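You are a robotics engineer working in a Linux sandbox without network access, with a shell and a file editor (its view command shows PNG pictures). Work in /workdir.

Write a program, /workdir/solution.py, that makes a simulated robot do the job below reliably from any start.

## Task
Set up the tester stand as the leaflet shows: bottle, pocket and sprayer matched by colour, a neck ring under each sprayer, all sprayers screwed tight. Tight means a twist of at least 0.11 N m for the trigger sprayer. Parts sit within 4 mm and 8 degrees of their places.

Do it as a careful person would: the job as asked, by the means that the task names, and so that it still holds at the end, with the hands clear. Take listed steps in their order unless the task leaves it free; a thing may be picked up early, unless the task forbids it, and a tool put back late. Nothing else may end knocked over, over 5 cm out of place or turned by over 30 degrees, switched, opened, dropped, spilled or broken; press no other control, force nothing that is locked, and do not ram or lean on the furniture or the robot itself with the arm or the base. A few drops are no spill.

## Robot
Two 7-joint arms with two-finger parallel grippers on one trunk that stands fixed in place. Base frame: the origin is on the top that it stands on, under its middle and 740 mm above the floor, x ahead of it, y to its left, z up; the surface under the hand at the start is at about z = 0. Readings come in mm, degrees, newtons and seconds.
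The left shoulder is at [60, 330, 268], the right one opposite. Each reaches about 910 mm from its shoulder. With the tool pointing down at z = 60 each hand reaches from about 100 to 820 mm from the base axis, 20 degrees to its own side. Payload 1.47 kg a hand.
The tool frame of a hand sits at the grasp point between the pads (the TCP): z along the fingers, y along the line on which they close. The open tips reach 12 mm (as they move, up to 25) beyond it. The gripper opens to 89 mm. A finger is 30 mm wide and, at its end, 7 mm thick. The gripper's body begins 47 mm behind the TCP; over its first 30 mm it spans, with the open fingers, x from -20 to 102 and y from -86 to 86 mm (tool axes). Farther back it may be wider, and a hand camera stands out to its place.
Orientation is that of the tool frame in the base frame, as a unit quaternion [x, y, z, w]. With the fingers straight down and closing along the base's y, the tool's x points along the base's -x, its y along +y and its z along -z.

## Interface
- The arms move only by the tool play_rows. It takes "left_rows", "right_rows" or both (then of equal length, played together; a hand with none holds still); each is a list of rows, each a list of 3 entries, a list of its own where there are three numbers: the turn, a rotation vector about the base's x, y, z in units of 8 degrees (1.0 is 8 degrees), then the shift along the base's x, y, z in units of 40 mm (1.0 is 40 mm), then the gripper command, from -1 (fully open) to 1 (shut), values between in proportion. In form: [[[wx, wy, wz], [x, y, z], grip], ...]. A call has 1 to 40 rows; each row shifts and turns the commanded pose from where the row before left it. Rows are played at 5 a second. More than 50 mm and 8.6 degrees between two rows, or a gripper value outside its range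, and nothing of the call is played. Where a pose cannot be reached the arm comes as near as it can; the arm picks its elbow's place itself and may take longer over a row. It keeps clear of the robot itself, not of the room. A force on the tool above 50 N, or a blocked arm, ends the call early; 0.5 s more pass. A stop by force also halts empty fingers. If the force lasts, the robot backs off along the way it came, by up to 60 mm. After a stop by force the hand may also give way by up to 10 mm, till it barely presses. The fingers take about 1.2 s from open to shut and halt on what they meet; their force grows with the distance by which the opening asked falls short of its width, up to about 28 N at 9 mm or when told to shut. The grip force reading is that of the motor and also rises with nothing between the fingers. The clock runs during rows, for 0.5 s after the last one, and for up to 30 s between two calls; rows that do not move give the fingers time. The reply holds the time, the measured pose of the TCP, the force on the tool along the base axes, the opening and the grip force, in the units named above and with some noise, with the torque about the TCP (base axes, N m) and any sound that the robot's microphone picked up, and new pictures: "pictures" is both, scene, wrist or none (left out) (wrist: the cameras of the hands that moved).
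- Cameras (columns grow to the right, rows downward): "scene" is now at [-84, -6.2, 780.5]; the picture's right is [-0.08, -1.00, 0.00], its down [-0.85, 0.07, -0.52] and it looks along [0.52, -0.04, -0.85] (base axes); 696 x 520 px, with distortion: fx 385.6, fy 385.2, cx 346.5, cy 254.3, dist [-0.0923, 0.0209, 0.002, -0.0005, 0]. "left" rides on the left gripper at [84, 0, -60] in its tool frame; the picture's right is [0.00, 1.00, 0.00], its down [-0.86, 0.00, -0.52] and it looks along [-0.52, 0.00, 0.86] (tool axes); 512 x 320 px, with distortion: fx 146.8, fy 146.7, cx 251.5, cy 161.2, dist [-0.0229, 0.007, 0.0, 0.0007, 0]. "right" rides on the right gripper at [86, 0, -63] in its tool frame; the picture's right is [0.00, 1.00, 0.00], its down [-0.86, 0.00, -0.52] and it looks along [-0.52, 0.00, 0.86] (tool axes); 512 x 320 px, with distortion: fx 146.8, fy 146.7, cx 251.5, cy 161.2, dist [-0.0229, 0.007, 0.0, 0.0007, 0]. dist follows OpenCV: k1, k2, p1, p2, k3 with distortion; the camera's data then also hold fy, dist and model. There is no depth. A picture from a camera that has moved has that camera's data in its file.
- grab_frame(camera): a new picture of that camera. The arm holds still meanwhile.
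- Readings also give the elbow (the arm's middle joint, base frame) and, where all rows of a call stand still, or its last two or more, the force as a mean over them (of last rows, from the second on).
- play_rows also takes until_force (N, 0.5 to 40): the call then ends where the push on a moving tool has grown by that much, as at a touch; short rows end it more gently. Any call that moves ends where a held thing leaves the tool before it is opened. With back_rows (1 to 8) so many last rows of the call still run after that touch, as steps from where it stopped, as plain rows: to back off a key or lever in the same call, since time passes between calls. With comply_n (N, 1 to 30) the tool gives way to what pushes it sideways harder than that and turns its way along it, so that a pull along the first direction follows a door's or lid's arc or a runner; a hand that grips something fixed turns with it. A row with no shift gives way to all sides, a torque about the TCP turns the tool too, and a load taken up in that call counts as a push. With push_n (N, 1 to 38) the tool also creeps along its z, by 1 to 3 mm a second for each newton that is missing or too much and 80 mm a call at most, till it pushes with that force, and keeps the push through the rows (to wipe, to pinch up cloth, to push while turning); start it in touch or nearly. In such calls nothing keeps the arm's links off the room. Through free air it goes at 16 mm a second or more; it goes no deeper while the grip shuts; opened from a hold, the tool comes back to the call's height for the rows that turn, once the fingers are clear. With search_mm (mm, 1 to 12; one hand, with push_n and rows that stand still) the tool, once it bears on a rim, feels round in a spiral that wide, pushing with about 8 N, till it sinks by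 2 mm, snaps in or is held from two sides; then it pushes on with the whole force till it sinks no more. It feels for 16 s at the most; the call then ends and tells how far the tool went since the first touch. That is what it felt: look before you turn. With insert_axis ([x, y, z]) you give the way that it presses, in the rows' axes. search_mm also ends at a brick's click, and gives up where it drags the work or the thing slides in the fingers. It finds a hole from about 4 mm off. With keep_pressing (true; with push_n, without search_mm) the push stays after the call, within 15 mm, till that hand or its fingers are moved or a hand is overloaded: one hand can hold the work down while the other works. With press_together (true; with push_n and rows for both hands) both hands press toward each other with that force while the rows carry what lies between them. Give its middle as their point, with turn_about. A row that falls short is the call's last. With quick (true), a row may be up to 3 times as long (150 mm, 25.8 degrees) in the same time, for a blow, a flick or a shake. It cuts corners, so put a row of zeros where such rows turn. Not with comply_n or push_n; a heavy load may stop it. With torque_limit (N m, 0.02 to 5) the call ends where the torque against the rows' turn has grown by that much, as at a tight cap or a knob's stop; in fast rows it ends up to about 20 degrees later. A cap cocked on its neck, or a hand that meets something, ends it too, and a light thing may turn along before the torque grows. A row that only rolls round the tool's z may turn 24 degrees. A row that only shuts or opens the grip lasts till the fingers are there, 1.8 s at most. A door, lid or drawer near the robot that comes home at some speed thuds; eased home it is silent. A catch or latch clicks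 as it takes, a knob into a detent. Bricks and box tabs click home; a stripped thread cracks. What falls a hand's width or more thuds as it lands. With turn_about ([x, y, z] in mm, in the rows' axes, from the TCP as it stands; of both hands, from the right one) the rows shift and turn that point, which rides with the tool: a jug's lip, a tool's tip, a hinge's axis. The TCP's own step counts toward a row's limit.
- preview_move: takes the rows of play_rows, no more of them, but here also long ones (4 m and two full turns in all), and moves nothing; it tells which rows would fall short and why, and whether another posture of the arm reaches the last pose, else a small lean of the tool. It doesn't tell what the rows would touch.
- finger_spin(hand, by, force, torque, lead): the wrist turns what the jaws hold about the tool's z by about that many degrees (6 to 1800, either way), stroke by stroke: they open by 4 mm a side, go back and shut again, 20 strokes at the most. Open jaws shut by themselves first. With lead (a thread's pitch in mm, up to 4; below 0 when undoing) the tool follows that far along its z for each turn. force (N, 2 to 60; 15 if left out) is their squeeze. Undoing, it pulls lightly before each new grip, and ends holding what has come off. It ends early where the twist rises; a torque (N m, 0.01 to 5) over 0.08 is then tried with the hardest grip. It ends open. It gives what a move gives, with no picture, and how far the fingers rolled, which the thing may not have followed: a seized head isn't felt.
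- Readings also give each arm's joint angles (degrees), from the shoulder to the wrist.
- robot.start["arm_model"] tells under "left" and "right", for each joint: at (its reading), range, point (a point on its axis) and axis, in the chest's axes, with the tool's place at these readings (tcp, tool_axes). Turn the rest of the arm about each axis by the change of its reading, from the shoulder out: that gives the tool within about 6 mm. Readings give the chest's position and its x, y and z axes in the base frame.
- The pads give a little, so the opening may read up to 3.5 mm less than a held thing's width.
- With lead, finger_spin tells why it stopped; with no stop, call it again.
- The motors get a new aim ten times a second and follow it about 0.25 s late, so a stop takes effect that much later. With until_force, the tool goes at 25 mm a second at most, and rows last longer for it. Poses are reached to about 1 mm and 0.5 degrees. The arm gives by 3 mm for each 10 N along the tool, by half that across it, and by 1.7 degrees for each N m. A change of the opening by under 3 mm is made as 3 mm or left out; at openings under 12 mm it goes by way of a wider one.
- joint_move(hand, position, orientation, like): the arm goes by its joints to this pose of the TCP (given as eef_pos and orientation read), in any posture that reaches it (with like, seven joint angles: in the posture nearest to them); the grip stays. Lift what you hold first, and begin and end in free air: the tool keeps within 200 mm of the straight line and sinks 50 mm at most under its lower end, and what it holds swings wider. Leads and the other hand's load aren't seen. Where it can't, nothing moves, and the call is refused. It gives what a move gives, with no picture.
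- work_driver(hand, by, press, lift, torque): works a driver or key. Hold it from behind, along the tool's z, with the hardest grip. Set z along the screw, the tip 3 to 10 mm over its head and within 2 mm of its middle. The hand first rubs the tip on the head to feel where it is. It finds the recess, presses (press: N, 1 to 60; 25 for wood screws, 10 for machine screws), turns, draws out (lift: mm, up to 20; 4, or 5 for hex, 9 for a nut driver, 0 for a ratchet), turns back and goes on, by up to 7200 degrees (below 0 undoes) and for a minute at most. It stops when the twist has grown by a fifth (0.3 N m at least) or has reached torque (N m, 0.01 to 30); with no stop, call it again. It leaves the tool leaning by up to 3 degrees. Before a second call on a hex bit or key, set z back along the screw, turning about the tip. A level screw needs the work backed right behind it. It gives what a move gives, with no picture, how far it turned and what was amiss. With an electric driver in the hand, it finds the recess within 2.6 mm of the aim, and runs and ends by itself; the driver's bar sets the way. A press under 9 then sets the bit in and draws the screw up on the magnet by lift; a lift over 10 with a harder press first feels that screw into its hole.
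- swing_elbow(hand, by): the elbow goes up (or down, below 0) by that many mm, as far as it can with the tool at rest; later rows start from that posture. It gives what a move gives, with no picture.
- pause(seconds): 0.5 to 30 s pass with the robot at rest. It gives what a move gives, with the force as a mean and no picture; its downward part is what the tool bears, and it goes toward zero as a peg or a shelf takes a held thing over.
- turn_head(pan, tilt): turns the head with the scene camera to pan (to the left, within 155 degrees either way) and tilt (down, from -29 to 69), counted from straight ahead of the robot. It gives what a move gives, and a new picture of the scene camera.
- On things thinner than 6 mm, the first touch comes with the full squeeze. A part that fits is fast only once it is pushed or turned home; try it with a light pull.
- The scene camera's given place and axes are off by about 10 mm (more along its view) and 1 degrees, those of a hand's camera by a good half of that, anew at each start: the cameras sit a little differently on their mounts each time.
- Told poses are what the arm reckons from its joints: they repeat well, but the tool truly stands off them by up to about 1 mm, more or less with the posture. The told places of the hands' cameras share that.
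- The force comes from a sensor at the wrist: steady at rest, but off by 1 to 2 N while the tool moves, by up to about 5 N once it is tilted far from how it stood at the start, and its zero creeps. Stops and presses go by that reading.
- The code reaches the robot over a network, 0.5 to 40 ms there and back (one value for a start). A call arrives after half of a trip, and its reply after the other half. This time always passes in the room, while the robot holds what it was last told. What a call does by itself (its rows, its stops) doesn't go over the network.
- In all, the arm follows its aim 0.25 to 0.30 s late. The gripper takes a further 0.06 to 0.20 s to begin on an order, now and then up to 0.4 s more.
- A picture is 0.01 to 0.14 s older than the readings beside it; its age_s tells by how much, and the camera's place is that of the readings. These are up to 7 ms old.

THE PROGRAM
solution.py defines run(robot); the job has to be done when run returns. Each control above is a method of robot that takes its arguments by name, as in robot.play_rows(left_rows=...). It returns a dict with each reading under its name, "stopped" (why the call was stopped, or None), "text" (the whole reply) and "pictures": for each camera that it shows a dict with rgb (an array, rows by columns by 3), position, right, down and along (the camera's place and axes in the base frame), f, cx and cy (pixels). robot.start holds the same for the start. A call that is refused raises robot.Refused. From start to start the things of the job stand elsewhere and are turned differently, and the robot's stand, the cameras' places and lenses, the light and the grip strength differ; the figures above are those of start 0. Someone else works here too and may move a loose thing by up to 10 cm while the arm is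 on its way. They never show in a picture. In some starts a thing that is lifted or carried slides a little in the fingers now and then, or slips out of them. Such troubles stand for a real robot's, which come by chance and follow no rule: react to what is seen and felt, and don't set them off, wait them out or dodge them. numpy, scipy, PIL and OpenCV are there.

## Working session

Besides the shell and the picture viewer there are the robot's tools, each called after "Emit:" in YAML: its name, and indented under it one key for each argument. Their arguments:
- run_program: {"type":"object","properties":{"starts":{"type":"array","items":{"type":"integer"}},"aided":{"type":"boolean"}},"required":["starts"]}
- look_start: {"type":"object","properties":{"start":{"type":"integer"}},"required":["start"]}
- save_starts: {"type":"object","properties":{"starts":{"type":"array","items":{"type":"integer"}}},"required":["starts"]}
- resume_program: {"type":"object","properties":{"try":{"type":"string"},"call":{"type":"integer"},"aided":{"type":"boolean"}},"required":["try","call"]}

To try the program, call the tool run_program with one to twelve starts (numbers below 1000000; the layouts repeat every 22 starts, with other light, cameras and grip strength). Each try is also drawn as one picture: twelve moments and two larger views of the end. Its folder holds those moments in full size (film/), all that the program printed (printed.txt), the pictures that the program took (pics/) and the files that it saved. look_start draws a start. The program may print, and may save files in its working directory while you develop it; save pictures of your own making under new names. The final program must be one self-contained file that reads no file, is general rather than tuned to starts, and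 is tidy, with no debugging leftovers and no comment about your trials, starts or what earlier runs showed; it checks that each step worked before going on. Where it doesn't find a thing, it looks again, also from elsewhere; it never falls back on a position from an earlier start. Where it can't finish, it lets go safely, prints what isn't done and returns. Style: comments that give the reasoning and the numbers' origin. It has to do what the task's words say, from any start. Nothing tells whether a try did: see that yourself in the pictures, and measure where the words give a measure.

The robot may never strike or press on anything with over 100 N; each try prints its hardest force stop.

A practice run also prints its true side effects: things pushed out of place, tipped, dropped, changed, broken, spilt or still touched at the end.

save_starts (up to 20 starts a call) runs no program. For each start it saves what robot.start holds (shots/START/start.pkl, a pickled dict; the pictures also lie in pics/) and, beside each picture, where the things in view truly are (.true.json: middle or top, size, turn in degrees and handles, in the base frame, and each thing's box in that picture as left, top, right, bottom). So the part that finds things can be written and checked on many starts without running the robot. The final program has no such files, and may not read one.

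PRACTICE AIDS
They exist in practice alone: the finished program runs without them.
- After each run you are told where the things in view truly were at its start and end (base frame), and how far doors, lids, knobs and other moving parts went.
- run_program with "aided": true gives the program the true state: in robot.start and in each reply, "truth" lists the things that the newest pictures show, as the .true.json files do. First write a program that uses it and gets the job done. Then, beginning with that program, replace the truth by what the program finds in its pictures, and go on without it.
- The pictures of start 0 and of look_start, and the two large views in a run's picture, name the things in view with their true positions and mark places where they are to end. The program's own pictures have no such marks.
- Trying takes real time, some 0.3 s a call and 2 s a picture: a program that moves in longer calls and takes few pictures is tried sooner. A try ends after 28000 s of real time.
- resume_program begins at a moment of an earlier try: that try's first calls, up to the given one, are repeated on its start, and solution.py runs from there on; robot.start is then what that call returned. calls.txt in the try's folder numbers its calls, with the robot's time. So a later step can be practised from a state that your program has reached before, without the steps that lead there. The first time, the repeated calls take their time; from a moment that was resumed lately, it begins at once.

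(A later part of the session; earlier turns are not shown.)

```bash
cd /workdir/dev; cat s5_motion.py s6_search.py
```

```text
from s3_view import *  #DEV
from s4_arm import *  #DEV

# ---------------------------------------------------------------- planning and making moves

WALL = 740.0        # nothing of the robot goes farther ahead: the wall stands behind the table
OVERHEAD = 185.0    # on longer ways all stays above a standing bottle, wherever one may have been put
SWING_STEP = np.array([3, 3, 3, 3, 6, 6, 12])     # degrees of each joint that move the hand some 25 mm
# Detours: the shoulder leans back and the elbow folds, which draws the hand in; the wrist keeps its tilt.
BENDS = [np.array([0, -back, 0, fold, 0, back - fold, 0]) for back, fold in ((8, 0), (15, 10), (25, 28), (38, 45))]
Way = collections.namedtuple('Way', 'rise swings goal joints')


def leg(start, goal, stride=34.0):
    """One tool pose a row, straight from start (left out) to goal, easing in and out."""
    way, swing = (goal - start)[:3, 3], rotvec(inverse(start) @ goal)
    # A row may turn 8.6 degrees and go 50 mm.
    count = math.ceil(max(np.linalg.norm(way) / stride, np.linalg.norm(swing) / 7.5)) + 2
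    speed = np.minimum(np.minimum(np.arange(count) + 1, count - np.arange(count)), 3)
    return [shift(*way * part) @ start @ turn(swing, part) for part in np.cumsum(speed) / speed.sum()]


def raised(pose, height):
    return shift(z=height) @ pose


class Space:
    """The room that one arm has among things that stand still. A load's pose is in the tool frame."""

    def __init__(self, arm, things):
        self.arm, self.tree = arm, cKDTree(np.vstack([thing.points() for thing in things]))

    def gap(self, points, radii=0.0, enough=30.0):
        return np.min(self.tree.query(points, distance_upper_bound=enough + np.max(radii))[0] - radii)

    def fits(self, pose, opening, margin, load=None, table=True):
        """Whether the hand and its load keep margin from all things, and stay off the table and the wall."""
        points = moved(pose, carried_points(opening, load, 4.0 if margin < 8 else 10.0))
        inside = points[:, 2].min() > 1 and points[:, 0].max() < WALL
        return (inside or not table) and self.gap(points, enough=margin) >= margin

    def crowding(self, poses, opening, margin, load=None):
        """A measure of how far, and with how much of them, the hand and its load come within margin of things."""
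        points = np.vstack([moved(pose, carried_points(opening, load, 4.0)) for pose in poses])
        return np.sum(np.maximum(margin - self.tree.query(points, distance_upper_bound=margin)[0], 0) ** 2)

    def admits(self, postures, opening, margin, load=None):
        """Whether the whole arm is clear of all things and of itself in these postures."""
        arm, column, lower = self.arm, slice(len(COLUMN)), slice(-len(LOWER_ARM), None)
        for posture in postures[::-1]:
            balls, radii, pose = arm.balls(posture), arm.radii, arm.tool(posture)
            hand = moved(pose, carried_points(opening, load, 10.0))
            near = np.vstack([np.c_[hand, np.full(len(hand), 3.0)], np.c_[balls[lower], radii[lower]]])
            to_column = cdist(near[:, :3], balls[column]) - near[:, 3:] - radii[column]
            if (to_column.min() < 0 or np.min(balls[lower, 2] - radii[lower]) < 10
                    or np.max(balls[:, 0] + radii) > WALL + 40
                    or self.gap(balls[column.stop:], radii[column.stop:]) < 10
                    or not self.fits(pose, opening, margin, load)):
                return False
        return True

    def follow(self, joints, poses, opening, margin, load=None):
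        """The joints after rows through poses, or None where the arm falls short or comes too near."""
        postures = self.arm.track(joints, poses)
        return postures[-1] if postures and self.admits(postures[1:], opening, margin, load) else None

    def route(self, joints, goal, opening, load=None, like=None):
        """A way to goal: straight if it is near, else rows up, a swing of the joints and rows down. Or None.

        It ends with the elbow straight up, or with elbow and wrist as in like.
        """
        arm, start = self.arm, self.arm.tool(joints)
        if apart(start, goal) < 130 and angle_between(start, goal) < 40 and (like is None or np.abs(like - joints).max() < 45):
            after = self.follow(joints, leg(start, goal), opening, 3, load)
            if after is not None:
                return Way(np.eye(4), [], goal, after)
        if arm.posture(goal, like) is None or not self.fits(goal, opening, 3, load):
            return None

        def above(pose, height):
            """Poses at that height: straight over pose, back along the fingers, and aslant to four sides."""
            lift, along = height - pose[2, 3], pose[:3, 2] * (1, 1, 0) / min(pose[2, 2], -0.7)
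            slants = (0 * X, along, 0.4 * X, -0.4 * X, 0.4 * Y, -0.4 * Y)
            return [arm.drawn_in(shift(*lift * (Z + slant)) @ pose) for slant in slants] if lift > 0 else [pose]

        @functools.cache
        def way_up(height):
            for first in above(start, height):
                if self.fits(first, opening, 15, load):
                    high = self.follow(joints, leg(start, first), opening, 1, load)
                    if high is not None:
                        return first @ inverse(start), high
            return None

        @functools.cache
        def way_down(height):
            for last in above(goal, height):
                over = arm.posture(last, like) if self.fits(last, opening, 15, load) else None
                after = None if over is None else self.follow(over, leg(last, goal), opening, 3, load)
                if after is not None:
                    return over, after
            return None

        # Both ends are raised alike if they can be; each has to be so high that all of it is overhead.
        least = [OVERHEAD - (carried_points(opening, load, 10.0) @ pose[2, :3]).min() for pose in (start, goal)]
        ends = []
        for height in max(least) + np.array([0, 30, 60, 90, 125, 170]):
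            down = way_down(height) or way_down(least[1])
            up = down and (way_up(height) or way_up(least[0]))
            if up and not (ends and up is ends[-1][0] and down is ends[-1][1]):
                ends.append((up, down))
                if swings := self.swing([up[1], down[0]], opening, load):
                    return Way(up[0], swings, goal, down[1])
        for bend, ((rise, high), (over, after)) in itertools.product(BENDS, ends[::2]):
            if swings := self.swing([high, high + bend, over + bend, over], opening, load):
                return Way(rise, swings, goal, after)
        return None

    def swing(self, corners, opening, load):
        """Postures for joint_move that lead through corners, or None."""
        swings = []
        for one, two in itertools.pairwise(corners):
            between = np.linspace(one, two, 2 + int(np.abs((two - one) / SWING_STEP).max()))
            if self.arm.slack(two) < 0 or not self.admits(between, opening, 15, load):
                return None
            swings += self.pieces(one, two)
        return swings

    def pieces(self, one, two):
        """Halves a swing till joint_move has no cause to leave the way that was checked.

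        That control evens out the tool's tilt between the ends, which can dip a long load by a hand's width.
        """
        ups = np.array([self.arm.tool(posture)[2, :3] for posture in np.linspace(one, two, 5)])
        uneven = np.linalg.norm(ups - unit(np.linspace(ups[0], ups[-1], 5)), axis=1).max()
        if uneven < math.radians(4) and np.abs(two - one)[:6].max() < 80:
            return [two]
        return self.pieces(one, (one + two) / 2) + self.pieces((one + two) / 2, two)


def carried_points(opening, load, pitch):
    hand = hand_shape(round(opening)).cloud(pitch)[0]
    return hand if load is None else np.vstack([hand, load.points(pitch)])


class Robot:
    """The robot's controls, in poses and millimetres."""

    def __init__(self, controls):
        self.controls, self.reading = controls, controls.start
        self.arms = {hand: Arm(hand, controls.start) for hand in HANDS}
        self.cameras = {name: Camera() for name in ('scene', *HANDS)}
        self.asked = {hand: self.opening(hand) for hand in HANDS}

    def call(self, control, **arguments):
        try:
            reply = getattr(self.controls, control)(**arguments)
        except self.controls.Refused as refusal:
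            raise Balked(f'{control} was refused: {refusal}') from None
        if 'left_eef_pos' in reply:
            self.reading = reply
        DEBUG.truth = reply.get('truth', DEBUG.truth)  #DEV
        return reply

    def pose(self, hand):
        turned = Rotation.from_quat(self.reading[f'{hand}_orientation']).as_rotvec(degrees=True)
        return shift(*self.reading[f'{hand}_eef_pos']) @ turn(turned)

    def joints(self, hand):
        return np.array(self.reading[f'{hand}_joint angles'])

    def opening(self, hand):
        return self.reading[f'{hand}_grip_width']

    def holds(self, hand):
        """Whether something keeps the fingers from the opening asked."""
        return self.opening(hand) > self.asked[hand] + 1.5

    def force(self, hand):
        return np.array(self.reading[f'{hand}_ft_force'])

    def torque(self, hand):
        return np.array(self.reading[f'{hand}_torque'])

    def wrench(self, hand):
        """Force and torque on the tool at rest."""
        readings = [self.call('pause', seconds=0.5) for _ in range(4)]
        return np.mean([[reading[f'{hand}_mean force'], reading[f'{hand}_torque']] for reading in readings], 0)

    def parts(self, *hands):
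        return [MAST] + [part for hand in hands
                         for part in self.arms[hand].parts(self.joints(hand), self.pose(hand), self.opening(hand))]

    def view(self, camera):
        picture = self.call('grab_frame', camera=camera)['pictures'][camera]
        DEBUG.snap(camera, picture, self.reading, self); DEBUG.last = camera, picture  #DEV
        return View(picture, self.cameras[camera], self.parts(*HANDS))

    def play(self, hand, poses, rest=2, **options):
        """Goes through poses, one a row, and rests. Tells why it was stopped, if it was."""
        grip = float(np.clip(1 - 2 * self.asked[hand] / WIDE, -1, 1))
        poses = [self.pose(hand), *poses]
        rows = [[(rotvec(b @ inverse(a)) / 8).tolist(), ((b - a)[:3, 3] / 40).tolist(), grip]
                for a, b in itertools.pairwise(poses + poses[-1:] * rest)]
        for first in range(0, len(rows), 40):
            stopped = self.call('play_rows', **{f'{hand}_rows': rows[first:first + 40]}, **options)['stopped']
            if stopped:
                return stopped
        return None

    def confirm(self, hand, goal, stopped, within):
        if stopped:
            raise Trouble(f'the {hand} hand was {stopped}')
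        if apart(self.pose(hand), goal) > within:
            DEBUG.log('  short', hand, goal[:3, 3], self.pose(hand)[:3, 3], self.joints(hand), self.reading['text'].split('\n')[0][:150])  #DEV
            raise Balked(f'the {hand} hand fell short')

    def go(self, hand, goal, exact=False):
        """Goes straight through free air. With exact, what the arm lags behind is made good."""
        stopped = self.play(hand, leg(self.pose(hand), goal))
        if not stopped and exact and 0.3 < apart(self.pose(hand), goal) < 8:
            stopped = self.play(hand, [goal])
        self.confirm(hand, goal, stopped, 8)

    def touch(self, hand, goal, force):
        """Goes straight and slowly toward goal, till the push has grown by force; tells whether it stopped."""
        return bool(self.play(hand, leg(self.pose(hand), goal, 5), rest=1, until_force=force))

    def swing(self, hand, posture):
        arm, start = self.arms[hand], self.joints(hand)
        pose, change = arm.tool(posture), np.abs(posture - start)
        try:
            stopped = self.call('joint_move', hand=hand, position=pose[:3, 3].tolist(), like=posture.tolist(),
                                orientation=Rotation.from_matrix(pose[:3, :3]).as_quat().tolist())['stopped']
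        except Balked:      # it wants more room from the other arm than rows do, so they take the same way
            DEBUG.log('  balked, by rows', hand, pose[:3, 3])  #DEV
            count = 2 + int(max(change.sum() / 8, change[:4].sum() / 2.5))      # within a row's limits
            stopped = self.play(hand, [arm.tool(joints) for joints in np.linspace(start, posture, count)[1:]])
        self.confirm(hand, pose, stopped, 15)

    def travel(self, hand, way):
        if way.rise[2, 3] > 1:
            self.go(hand, way.rise @ self.pose(hand))
        for posture in way.swings:
            self.swing(hand, posture)
        if apart(self.pose(hand), way.goal) > 3 or not way.swings:
            self.go(hand, way.goal)

    def open_to(self, hand, opening):
        self.asked[hand] = opening
        self.play(hand, [], rest=3)


def viewpoint(target, distance, azimuth, pitch):
    """The tool pose whose camera looks at target along azimuth, pitch degrees below the level."""
    tool = turn(Z, azimuth) @ turn(Y, pitch - math.degrees(math.asin(SIGHT[2]))) @ DOWN
    return at(target - tool[:3, :3] @ (LENS + distance * SIGHT), tool)
from s2_shapes import *  #DEV
from s5_motion import *  #DEV

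# ---------------------------------------------------------------- searching the table

TABLE = ((-100, 720), (-800, 850))      # where things may be: from and to, in x and in y


def likeness(image, material):
    """How much each pixel looks like the material, from 0 to 1."""
    image = cv2.GaussianBlur(image, (0, 0), 0.7)
    bright, chroma = image.mean(2), features(image)[..., :3]
    strength, tint = np.linalg.norm(chroma, axis=2), chroma[..., 2] - chroma[..., 0]
    if material in ('white', 'steel'):      # as bright as the beige table, but bluer by about 0.03
        return ramp(tint, 0.008, 0.02) * ramp(strength, 0.09, 0.05) * ramp(bright, 0.45, 0.6)
    if material == 'slate':
        return ramp(tint, 0.01, 0.03) * ramp(strength, 0.15, 0.1) * ramp(bright, 0.75, 0.6)
    if material == 'dark':
        return ramp(bright, 0.6, 0.45) * ramp(strength, 0.2, 0.1)
    if material == 'post':
        around = cv2.medianBlur(np.clip(bright * 160, 1, 255).astype(np.uint8), 41) / 160
        return ramp(bright / around, 0.92, 0.8) * ramp(strength, 0.06, 0.03)
    if material == 'paper':     # print shows as fine detail all over
        detail = np.abs(bright - cv2.GaussianBlur(bright, (0, 0), 2)) > 0.03
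        return ramp(cv2.GaussianBlur(detail.astype(np.float32), (0, 0), 5), 0.1, 0.3)
    expected = EXPECTED[MATERIAL[material], :3]
    along = chroma @ unit(expected)
    return ramp(along / np.linalg.norm(expected), 0.2, 0.45) * ramp(along / (strength + 1e-6), 0.85, 0.93)


def on_plane(view, picture, corner, pitch, cells):
    """An undistorted picture laid out on a level grid that begins at corner; its rows go along x."""
    to_camera = view.lens @ inverse(view.pose)[:3] @ np.c_[np.r_[Y * pitch, 0], np.r_[X * pitch, 0], np.r_[corner, 1]]
    laid = cv2.warpPerspective(picture, to_camera, cells[::-1], flags=cv2.INTER_LINEAR | cv2.WARP_INVERSE_MAP)
    ahead = np.add.outer(to_camera[2, 1] * np.arange(cells[0]), to_camera[2, 0] * np.arange(cells[1]))
    return laid * (ahead + to_camera[2, 2] > 0)[..., None]


def template(shape, rest, pitch):
    """Points just inside a material count for the thing; points round it, as seen from above, count against.

    Gives (material, points, weight). Each material that is more than a speck has the same say.
    """
    points, normals, materials = shape.cloud(4.0)
    names = [name for name in LOOKS if name != 'print' and np.mean(materials == MATERIAL[name]) > 0.035]
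    random, groups = np.random.default_rng(0), []
    for name in names:
        inside = random.permutation(moved(rest, points - normals)[materials == MATERIAL[name]])
        outside = inside + 3 * pitch * unit(random.normal(size=inside.shape) * (1, 1, 0))
        outside = outside[cKDTree(inside[:, :2]).query(outside[:, :2])[0] > 1.8 * pitch]
        groups += [(name, some[:160], sign / len(some[:160])) for some, sign in ((inside, 1), (outside, -1))]
    return groups


def scan(views, thing, rests, others, area, count=5, highest=0):
    """The likeliest few poses, best first, of a thing that lies in one of the ways of rests, up to highest over the table.

    The colour of each point over the table is averaged over all views in which neither the robot nor
    another known thing covers it. The thing's template is then slid and turned through that volume.
    """
    radius = thing.shape.radius
    pitch = 8.0 if radius > (40 if highest else 140) else 4.0
    cell, rim, (low, high) = np.array([1, 1, 2]) * pitch, math.ceil(radius / pitch) + 5, np.transpose(area)
    nx, ny, nz = np.ceil(np.r_[high - low, highest] / cell).astype(int) + 1
    free = [np.minimum(view.depths(others), view.robot_depths()) == FAR for view in views]
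    rests = [(resting(thing.shape, up), period) for up, period in rests]
    top = max(moved(rest, thing.shape.corners)[:, 2].max() for rest, _ in rests) + highest

    @functools.cache
    def volume(material):
        heights, total = np.arange(0.5, top / cell[2] + 2) * cell[2], 0
        for view, mask in zip(views, free):
            picture = np.dstack([likeness(view.image, material) * mask, mask]).astype(np.float32)
            picture = cv2.undistort(picture, view.lens, view.distortion)
            total += np.array([on_plane(view, picture, np.r_[low - rim * pitch, height], pitch,
                                        (nx + 2 * rim, ny + 2 * rim)) for height in heights])
        return total[..., 0] / (total[..., 1] + 0.3)

    found = []
    for rest, period in rests:
        groups = template(thing.shape, rest, pitch)
        for yaw in np.arange(0, period, min(math.degrees(2 * pitch / radius), 15 if highest else 10)):
            score = 0
            for material, points, weight in groups:
                points, likely = moved(turn(Z, yaw), points) / cell, volume(material)
                cells = np.c_[np.round(points[:, :2]) + rim, np.maximum(points[:, 2], 0)].astype(int).tolist()
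                score += weight * sum(likely[k:k + nz, i:i + nx, j:j + ny] for i, j, k in cells)
            k, i, j = np.unravel_index(score.argmax(), score.shape)
            found.append((score.max(), shift(*np.r_[low, 0] + cell * (i, j, k)) @ turn(Z, yaw) @ rest))
    distinct = []
    for _, pose in sorted(found, key=lambda entry: -entry[0]):
        if len(distinct) < count and all(offset(thing, pose, other) > 10 for other in distinct):
            distinct.append(pose)
    return distinct


def offset(thing, one, two):
    """How far the thing's surface in one pose strays from its surface in the other."""
    points = thing.shape.cloud(10.0)[0]
    return cKDTree(moved(one, points)).query(moved(two, points))[0].max()


def resting(shape, up):
    """The pose in which a shape lies on the table, over the origin, with that direction of its own up."""
    pose = turn(Rotation.align_vectors([Z], [up])[0].as_rotvec(degrees=True))
    return shift(*-moved(pose, shape.middle)[:2], -moved(pose, shape.corners)[:, 2].min()) @ pose
```

```bash
cd /workdir/dev; cat s7_bench.py
```

```text
from s6_search import *  #DEV

# ---------------------------------------------------------------- what the robot knows of the table

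# The turns after which each kind looks and fits as before.
HALF_TURNS = [turn(Z, yaw) for yaw in (0, 180)]
ALIKE = {'bottle': HALF_TURNS, 'sign': HALF_TURNS, 'ring': [turn(Z, yaw) for yaw in range(0, 360, 15)],
         'post': [turn(Z, yaw) @ turn(X, flip) for yaw in range(0, 360, 90) for flip in (0, 180)],
         'sprayer': [np.eye(4)]}
# How each kind can lie, the handiest way first: which direction of its own is up, and after how much
# yaw it looks the same again.
USUAL_RESTS = {'stand': [(Z, 360)], 'leaflet': [(Z, 360)], 'rack': [(Z, 180)], 'bottle': [(Z, 180)],
               'ring': [(Z, 1)], 'sprayer': [((0, 1, -0.04), 360), ((0, -1, -0.04), 360)],
               'post': [(X, 180)], 'sign': [(Z, 180)]}
ODD_RESTS = {'bottle': [(X, 360), (Y, 360)], 'ring': [((1, 0, -0.17), 360), (-Z, 1)], 'post': [(Z, 90)],
             'sign': [((0, 0.475, 1), 360), ((1, 0, -0.16), 360)]}
# What has fallen onto something else may lie any way up: 160 directions, spread by the golden angle.
ANY_REST = [(moved(turn(Z, 137.5 * k), (math.sqrt(1 - z * z), 0, z)), 360)
            for k, z in enumerate(np.linspace(-0.995, 0.995, 160))]
# A thing that is there has over half of its outline on edges; a wrong guess has up to about 0.4.
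THERE, GONE = 0.45, 0.3
# The pads fix a held thing along their closing line; it can slide across them and swing between them.
IN_HAND, SIDE_ON, ACROSS_HAND = (1, 0.3, 1, 0.3, 1, 0.5), (4, 0.3, 3, 0.3, 3, 0.5), (2, 0.7, 2, 3, 3, 2)
SLIDES = [np.zeros(6)] + [np.eye(6)[axis] * amount for axis, amounts in (
    (2, (3, 6, 9, 13)), (4, (4, -4, 9, -9, 15, -15, 24, -24)), (0, (4, -4, 8, -8))) for amount in amounts]
# High views for the left hand, mirrored for the right: the spot from the stand's middle, azimuth and pitch.
SURVEY = (((0, 330), -90, 80), ((-40, 200), 180, 80), ((-20, 330), 90, 75), ((0, 0), 90, 70), ((0, 0), -90, 70))
ALL_OVER = [np.array([330.0, y, 0]) for y in (0, -300, 300, -560, 600)]
GUARD = 20      # the robot's own guard keeps its arms about this much farther apart than their balls need


def other(hand):
    return HANDS[1 - HANDS.index(hand)]


def rests_of(thing):
    return USUAL_RESTS[thing.kind] + ODD_RESTS.get(thing.kind, [])


def play_of(thing):
    square = abs(wrap(lean(thing.pose), 90 if thing.kind == 'post' else 360)) < 0.1
    return STANDING if square else LYING


def around(point, reach):
    middle = np.clip(point[:2], *np.transpose(TABLE))
    return tuple((max(low, value - reach), min(high, value + reach)) for value, (low, high) in zip(middle, TABLE))


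class Bench:
    """The things as last seen, the looking that finds them and the moves that keep clear of them."""

    def __init__(self, robot):
        self.robot = robot
        self.stand, self.rack = Thing('stand', stand_shape()), Thing('rack', rack_shape())
        self.leaflet = Thing('leaflet', leaflet_shape())
        self.bottles = {colour: Thing('bottle', bottle_shape(colour), colour=colour) for colour in COLOURS}
        self.sprayers = {colour: Thing('sprayer', sprayer_shape(colour), colour=colour) for colour in COLOURS}
        self.rings = [Thing('ring', ring_shape()) for _ in COLOURS]
        self.post, self.sign = Thing('post', post_shape()), Thing('sign', sign_shape())
        # In the order of the search: what is found is masked, so the large and the coloured come first.
        self.things = [self.stand, self.leaflet, self.rack, *reversed(self.bottles.values()), *self.rings,
                       self.post, *reversed(self.sprayers.values()), self.sign]
        self.fixed = {self.stand, self.rack, self.leaflet}      # with what has been put in its place
        self.grips = {}         # for each hand that holds something: the thing and its pose in the tool frame
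        self.last_seen = {}     # the pose of each thing when it went missing
        self.given_up = set()   # the things that were sought in vain
        self.bound_for = {}     # the pose to which each thing was being carried
        self.random = np.random.default_rng(0)
        DEBUG.bench = self  #DEV

    def known(self, *without):
        for hand, (thing, grip) in self.grips.items():
            thing.pose = self.robot.pose(hand) @ grip
        return [thing for thing in self.things if thing.pose is not None and thing not in without]

    def forget(self, thing):
        self.last_seen[thing], thing.pose = thing.pose, None
        self.fixed.discard(thing)
        self.given_up.discard(thing)

    def hands_for(self, point):
        return sorted(HANDS, key=lambda hand: np.linalg.norm(self.robot.arms[hand].foot - point))

    def rack_holes(self):
        """The poses in which a sprayer can hang in the rack."""
        return [] if self.rack.pose is None else [self.rack.pose @ shift(0, y, RACK_TOP) @ half
                                                  for y in RACK_HOLES for half in HALF_TURNS]

    # ------------------------------------------------------------ moving

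    def load(self, hand):
        return self.grips[hand][0].put(self.grips[hand][1]) if hand in self.grips else None

    def parked_parts(self, hand):
        arm = self.robot.arms[hand]
        return [MAST, *arm.parts(arm.parked, arm.tool(arm.parked), WIDE, GUARD)]

    def space(self, hand, *without, arm_parts=None):
        """The room for a hand. The other arm counts as parked unless it holds something."""
        if arm_parts is None:
            arm_parts = self.robot.parts(other(hand)) if other(hand) in self.grips else self.parked_parts(other(hand))
        return Space(self.robot.arms[hand], self.known(*without, *self.grips.get(hand, ())[:1]) + arm_parts)

    def route(self, hand, goal, space, like=None):
        return space.route(self.robot.joints(hand), goal, self.robot.opening(hand), self.load(hand), like)

    def back_off(self, hand):
        """Moves the hand some 70 mm, by touch, in the direction in which it has most room."""
        robot, space = self.robot, self.space(hand, arm_parts=self.robot.parts(other(hand)))
        start, opening, load, options = robot.pose(hand), robot.opening(hand), self.load(hand), []
        # Some of the directions are drawn by lot, so that a way that was refused is not planned again.
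        for direction in [Z, -start[:3, 2], *unit(self.random.normal(size=(12, 3)) + Z)]:
            poses = leg(start, shift(*70 * direction) @ start, 12)
            postures = space.arm.track(robot.joints(hand), poses)
            if postures and direction[2] > -0.1:
                options.append((100 * space.crowding(poses, opening, 5, load) + space.crowding(poses[-1:], opening, 40, load)
                                + 1e3 * (not space.admits(postures[-1:], opening, 3, load)) + self.random.random(), poses[-1]))
        if options:
            DEBUG.log('  back off', hand, (min(options, key=lambda option: option[0])[1] - start)[:3, 3], min(option[0] for option in options))  #DEV
            robot.touch(hand, min(options, key=lambda option: option[0])[1], 8)

    def move(self, hand, goal, space, like=None):
        """Goes to goal. Where there is no way, or the robot balks, it backs off and plans anew."""
        for _ in range(4):
            try:
                if way := self.route(hand, goal, space, like):
                    return self.robot.travel(hand, way)
                DEBUG.log('  no way', hand, goal[:3, 3])  #DEV
            except Balked:
                DEBUG.log('  balked', hand, sys.exc_info()[1])  #DEV
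                pass
            self.back_off(hand)
        raise Trouble(f'the {hand} hand has no free way to where it is needed')

    def park(self, hand):
        aside = self.robot.arms[hand].tool(self.robot.arms[hand].parked)
        if apart(self.robot.pose(hand), aside) > 20:
            self.move(hand, aside, self.space(hand, arm_parts=self.robot.parts(other(hand))))

    def travel(self, hand, goal, like=None):
        if other(hand) not in self.grips:
            self.park(other(hand))
        self.move(hand, goal, self.space(hand), like)

    def view_from(self, hand, spot, distance, azimuth, pitch, floor=OVERHEAD):
        """A list of one picture from about there, with all of the hand above floor; empty if it cannot get there."""
        space, inward = self.space(hand), unit((self.robot.arms[hand].foot - spot) * (1, 1, 0))
        for nearer, swung in ((0, 0), (0, 25), (0, -25), (70, 0), (-70, 0), (140, 0), (140, 30), (140, -30)):
            pose = viewpoint(spot + nearer * inward, distance, azimuth + swung, pitch)
            pose = raised(pose, max(floor - moved(pose, carried_points(WIDE, None, 10.0))[:, 2].min(), 0))
            if self.route(hand, pose, space):
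                with contextlib.suppress(Trouble):
                    self.travel(hand, pose)
                    return [self.robot.view(hand)]
        return []

    # ------------------------------------------------------------ finding

    def settle(self, thing, pose, views, reaches=(5, 4, 3, 2, 1.5)):
        """The thing fitted from pose on to the six views that show most of it, and how well it matches."""
        guess, others = thing.put(pose), self.known(thing)
        views = sorted(views, key=lambda view: -len(view.outline(guess, others)[0]))[:6]
        fit(views, [guess], others, play_of(guess), reaches)
        # Two things cannot be in one place.
        shared = np.mean(Space(None, others + [MAST]).tree.query(guess.points(), distance_upper_bound=2)[0] < 2)
        return guess.pose, match(views, guess, others)[0] * (shared < 0.15 or pose is self.bound_for.get(thing))

    def choose(self, thing, guesses, views, *reaches):
        """Gives the thing the best of these poses, if the views bear it out."""
        results = [self.settle(thing, guess, views, *reaches) for guess in guesses]
        pose, quality = max(results, key=lambda result: result[1])
        DEBUG.log('find', thing.name, thing.put(pose).middle(), f'lean {lean(pose):.0f}', np.array([q for _, q in results]), DEBUG.off(self.robot, thing.put(pose)))  #DEV
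        # Much of the rack may be under sprayers that are not yet known.
        thing.pose = pose if quality > (GONE if thing is self.rack else THERE) else None

    def find(self, views, area=TABLE, fallen=False):
        """Searches the views for the things that are missing."""
        for thing in self.things:
            if thing is self.sprayers[COLOURS[-1]] and self.rack.pose is not None:
                for sprayer in reversed(self.sprayers.values()):
                    if sprayer.pose is None:
                        self.choose(sprayer, self.rack_holes(), views)
            if thing.pose is None:
                # The scan tells the leaflet's yaw poorly, so more of its guesses are tried.
                guesses = scan(views, thing, rests_of(thing) if fallen else USUAL_RESTS[thing.kind], self.known(), area,
                               24 if thing is self.leaflet else 10 if fallen else 5)
                self.choose(thing, guesses + [poses[thing] for poses in (self.last_seen, self.bound_for) if thing in poses], views)

    def calibrate(self, views, reaches):
        """The stand has sharp edges and a known size, so views of it from several sides tell the cameras' errors."""
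        cameras = list({view.camera: None for view in views})
        fit(views, [self.stand], self.known(self.stand), STANDING, reaches, cameras=cameras)

    def find_stand(self, first_guess):
        """Looks from both hands at first_guess and, if need be, all over the table; gives the pictures."""
        for spot in [first_guess, *ALL_OVER[:3]]:
            views = [view for hand, side in zip(HANDS, (1, -1)) for (x, y), azimuth, pitch in SURVEY
                     for view in self.view_from(hand, spot + (x, y * side, 0), 430, azimuth * side, pitch, 320)]
            for guess in scan(views, self.stand, USUAL_RESTS['stand'], [], TABLE, 3) if views else ():
                self.stand.pose = guess
                self.calibrate(views, (10, 8, 6, 4, 3, 2, 1.5))
                if match(views, self.stand, [])[0] > THERE:
                    return views
                self.stand.pose = None
                for view in views:
                    view.camera.error = np.eye(4)
        raise Trouble('the stand was not found')

    def survey(self):
        """Looks the table over from above, corrects the cameras and finds the things."""
        robot = self.robot
        for hand in HANDS:      # over the leaflet, 265 mm tall, which has not been found yet
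            robot.asked[hand] = WIDE
            robot.go(hand, raised(robot.pose(hand), max(380 - robot.pose(hand)[2, 3], 0)))
        for hand in HANDS:
            self.park(hand)
        scene = robot.view('scene')
        rough = scan([scene], self.stand, USUAL_RESTS['stand'], [], TABLE, 1)[0]
        views = self.find_stand(rough[:3, 3])
        if offset(self.stand, rough, self.stand.pose) < 60:
            # The head camera saw the stand at rough; it is turned and shifted so as to see it where it is.
            scene.camera.error = inverse(scene.told) @ self.stand.pose @ inverse(rough) @ scene.told
            fit([scene], [self.stand], [], FIXED, (8, 6, 4, 3, 2, 1.5), cameras=[scene.camera])
        self.find(views + [scene])
        # Only near views tell a camera's shift from its tilt.
        for hand in reversed(HANDS):
            for azimuth, pitch in ((180, 60), (0, 75)):
                views += self.view_from(hand, self.stand.pose[:3, 3], 230, azimuth, pitch,
                                        90 if len(self.known()) == len(self.things) else OVERHEAD)
        self.calibrate(views, (4, 3, 2, 1.5))
        fit([scene], [self.stand], [], FIXED, cameras=[scene.camera])
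        for thing in self.known(self.stand):
            thing.pose = self.settle(thing, thing.pose, views + [scene])[0]
        DEBUG.log('stand', self.stand.pose[:3, 3], heading(self.stand.pose), *[np.r_[c.error[:3, 3], rotvec(c.error) * 10] for c in robot.cameras.values()])  #DEV
        self.seek_all()

    def seek(self, thing):
        """Looks for a thing from three sides if it is missing: where it last was, at the rack, then all over."""
        spots = [thing.put(self.last_seen[thing]).middle()] if thing in self.last_seen else []
        spots += [self.rack.middle()] if self.rack.pose is not None and thing.kind == 'sprayer' else []
        for spot in spots + ALL_OVER:
            if thing.pose is not None:
                return
            DEBUG.tag = 'seek'  #DEV
            spot = np.r_[np.clip(spot[0], 150, 560), spot[1], 20]
            hand = self.hands_for(spot)[0]
            self.robot.open_to(hand, WIDE)
            floor = 320 if self.leaflet.pose is None else OVERHEAD
            views = [view for azimuth in (70, 180, -70) for view in self.view_from(hand, spot, 320, azimuth, 60, floor)]
            if views:
                self.refresh(views)     # its fall may have moved others
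                self.find(views, around(spot, 350), fallen=True)
            if views and thing.pose is None and thing in self.last_seen:
                guesses = scan(views, thing, ANY_REST, self.known(), around(spot, 170), 30, 200)
                self.choose(thing, guesses, views, (10, 8, 6, 5, 4, 3, 2, 1.5))
        if thing.pose is None:
            self.given_up.add(thing)
            raise Trouble(f'the {thing.name} was not found')

    def seek_all(self):
        """Looks once for each thing that is missing, as what is not known might be knocked over."""
        for thing in self.things:
            if thing not in self.given_up:
                with contextlib.suppress(Trouble):
                    self.seek(thing)

    def refresh(self, views, target=None):
        """Checks the loose things in new pictures and corrects target; tells whether all were where they had been."""
        lost = []
        for thing in self.known(*self.fixed, *(held for held, _ in self.grips.values())):
            seen, others = thing.put(thing.pose), self.known(thing)
            whole = any(view.unblocked(thing.points()).mean() > 0.8 for view in views)
            if thing is target or (whole and match(views, thing, others)[1] > 80):
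                # From one side, a bottle's outline says little about its yaw.
                play = (5, 5, 0.7, 1.5, 1.5, 0.4 if thing.kind == 'bottle' else 5)
                fit(views, [seen], others, np.minimum(play_of(thing), play), (5, 4, 3, 2, 1.5))
                quality = match(views, seen, others)[0]
                DEBUG.log('  see', thing.name, seen.middle() - thing.middle(), quality, DEBUG.off(self.robot, seen)) if thing is target or quality < 0.4 else 0  #DEV
                if quality < (THERE if thing is target else GONE):
                    lost.append(thing)
                elif thing is target:
                    thing.pose = seen.pose
        for thing in lost:
            self.forget(thing)
        return not lost

    def inspect(self, hand, from_side):
        """Measures the held thing with its hand's camera and, if asked, from the side. Gives the pictures.

        A swing between the pads hardly shows in the hand's own camera, which lies in the plane of the swing,
        so the other hand then looks along the line on which the pads close.
        """
        (thing, grip), tool, watcher, views = self.grips[hand], self.robot.pose(hand), other(hand), []
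        if from_side:
            spot = thing.put(tool @ grip).middle()
            x, y, _ = tool[:3, 1] * np.sign(tool[:3, 1] @ (spot - self.robot.arms[watcher].foot))
            self.robot.open_to(watcher, WIDE)
            # The finished sprayers' heads are 240 mm up.
            views = self.view_from(watcher, spot, 230, math.degrees(math.atan2(y, x)), 25, 265)
            self.park(watcher)
        views.append(self.robot.view(hand))
        self.measure(hand, views, SIDE_ON if len(views) == 2 else IN_HAND)
        return views

    def measure(self, hand, views, play):
        """Finds how the held thing sits in the fingers, where it may have slid or swung."""
        thing, grip = self.grips[hand]
        tool, others, results = self.robot.pose(hand), self.known(thing), []
        for slide in SLIDES:
            seen = thing.put(tool @ twist(slide) @ grip)
            fit(views, [seen], others, play, (3, 2, 1.5, 1.5), frame=tool @ shift(z=10))
            # Its weight draws it out along the fingers; any other slide has to be much plainer to be believed.
            doubt = 0.02 if slide[2] else 0.14 * any(slide)
            results.append((match(views, seen, others)[0] - doubt, seen.pose))
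            if results[-1][0] > 0.58:
                break
        quality, pose = max(results, key=lambda result: result[0])
        DEBUG.log('  held', thing.name, (inverse(tool) @ pose)[:3, 3] - grip[:3, 3], rotvec(inverse(tool) @ pose @ inverse(grip)), quality, len(results), DEBUG.off(self.robot, thing), DEBUG.off(self.robot, thing.put(pose)))  #DEV
        if quality < GONE or not self.robot.holds(hand):
            raise Trouble(f'the {thing.name} is not to be seen in the {hand} hand')
        self.grips[hand], thing.pose = (thing, inverse(tool) @ pose), pose
```

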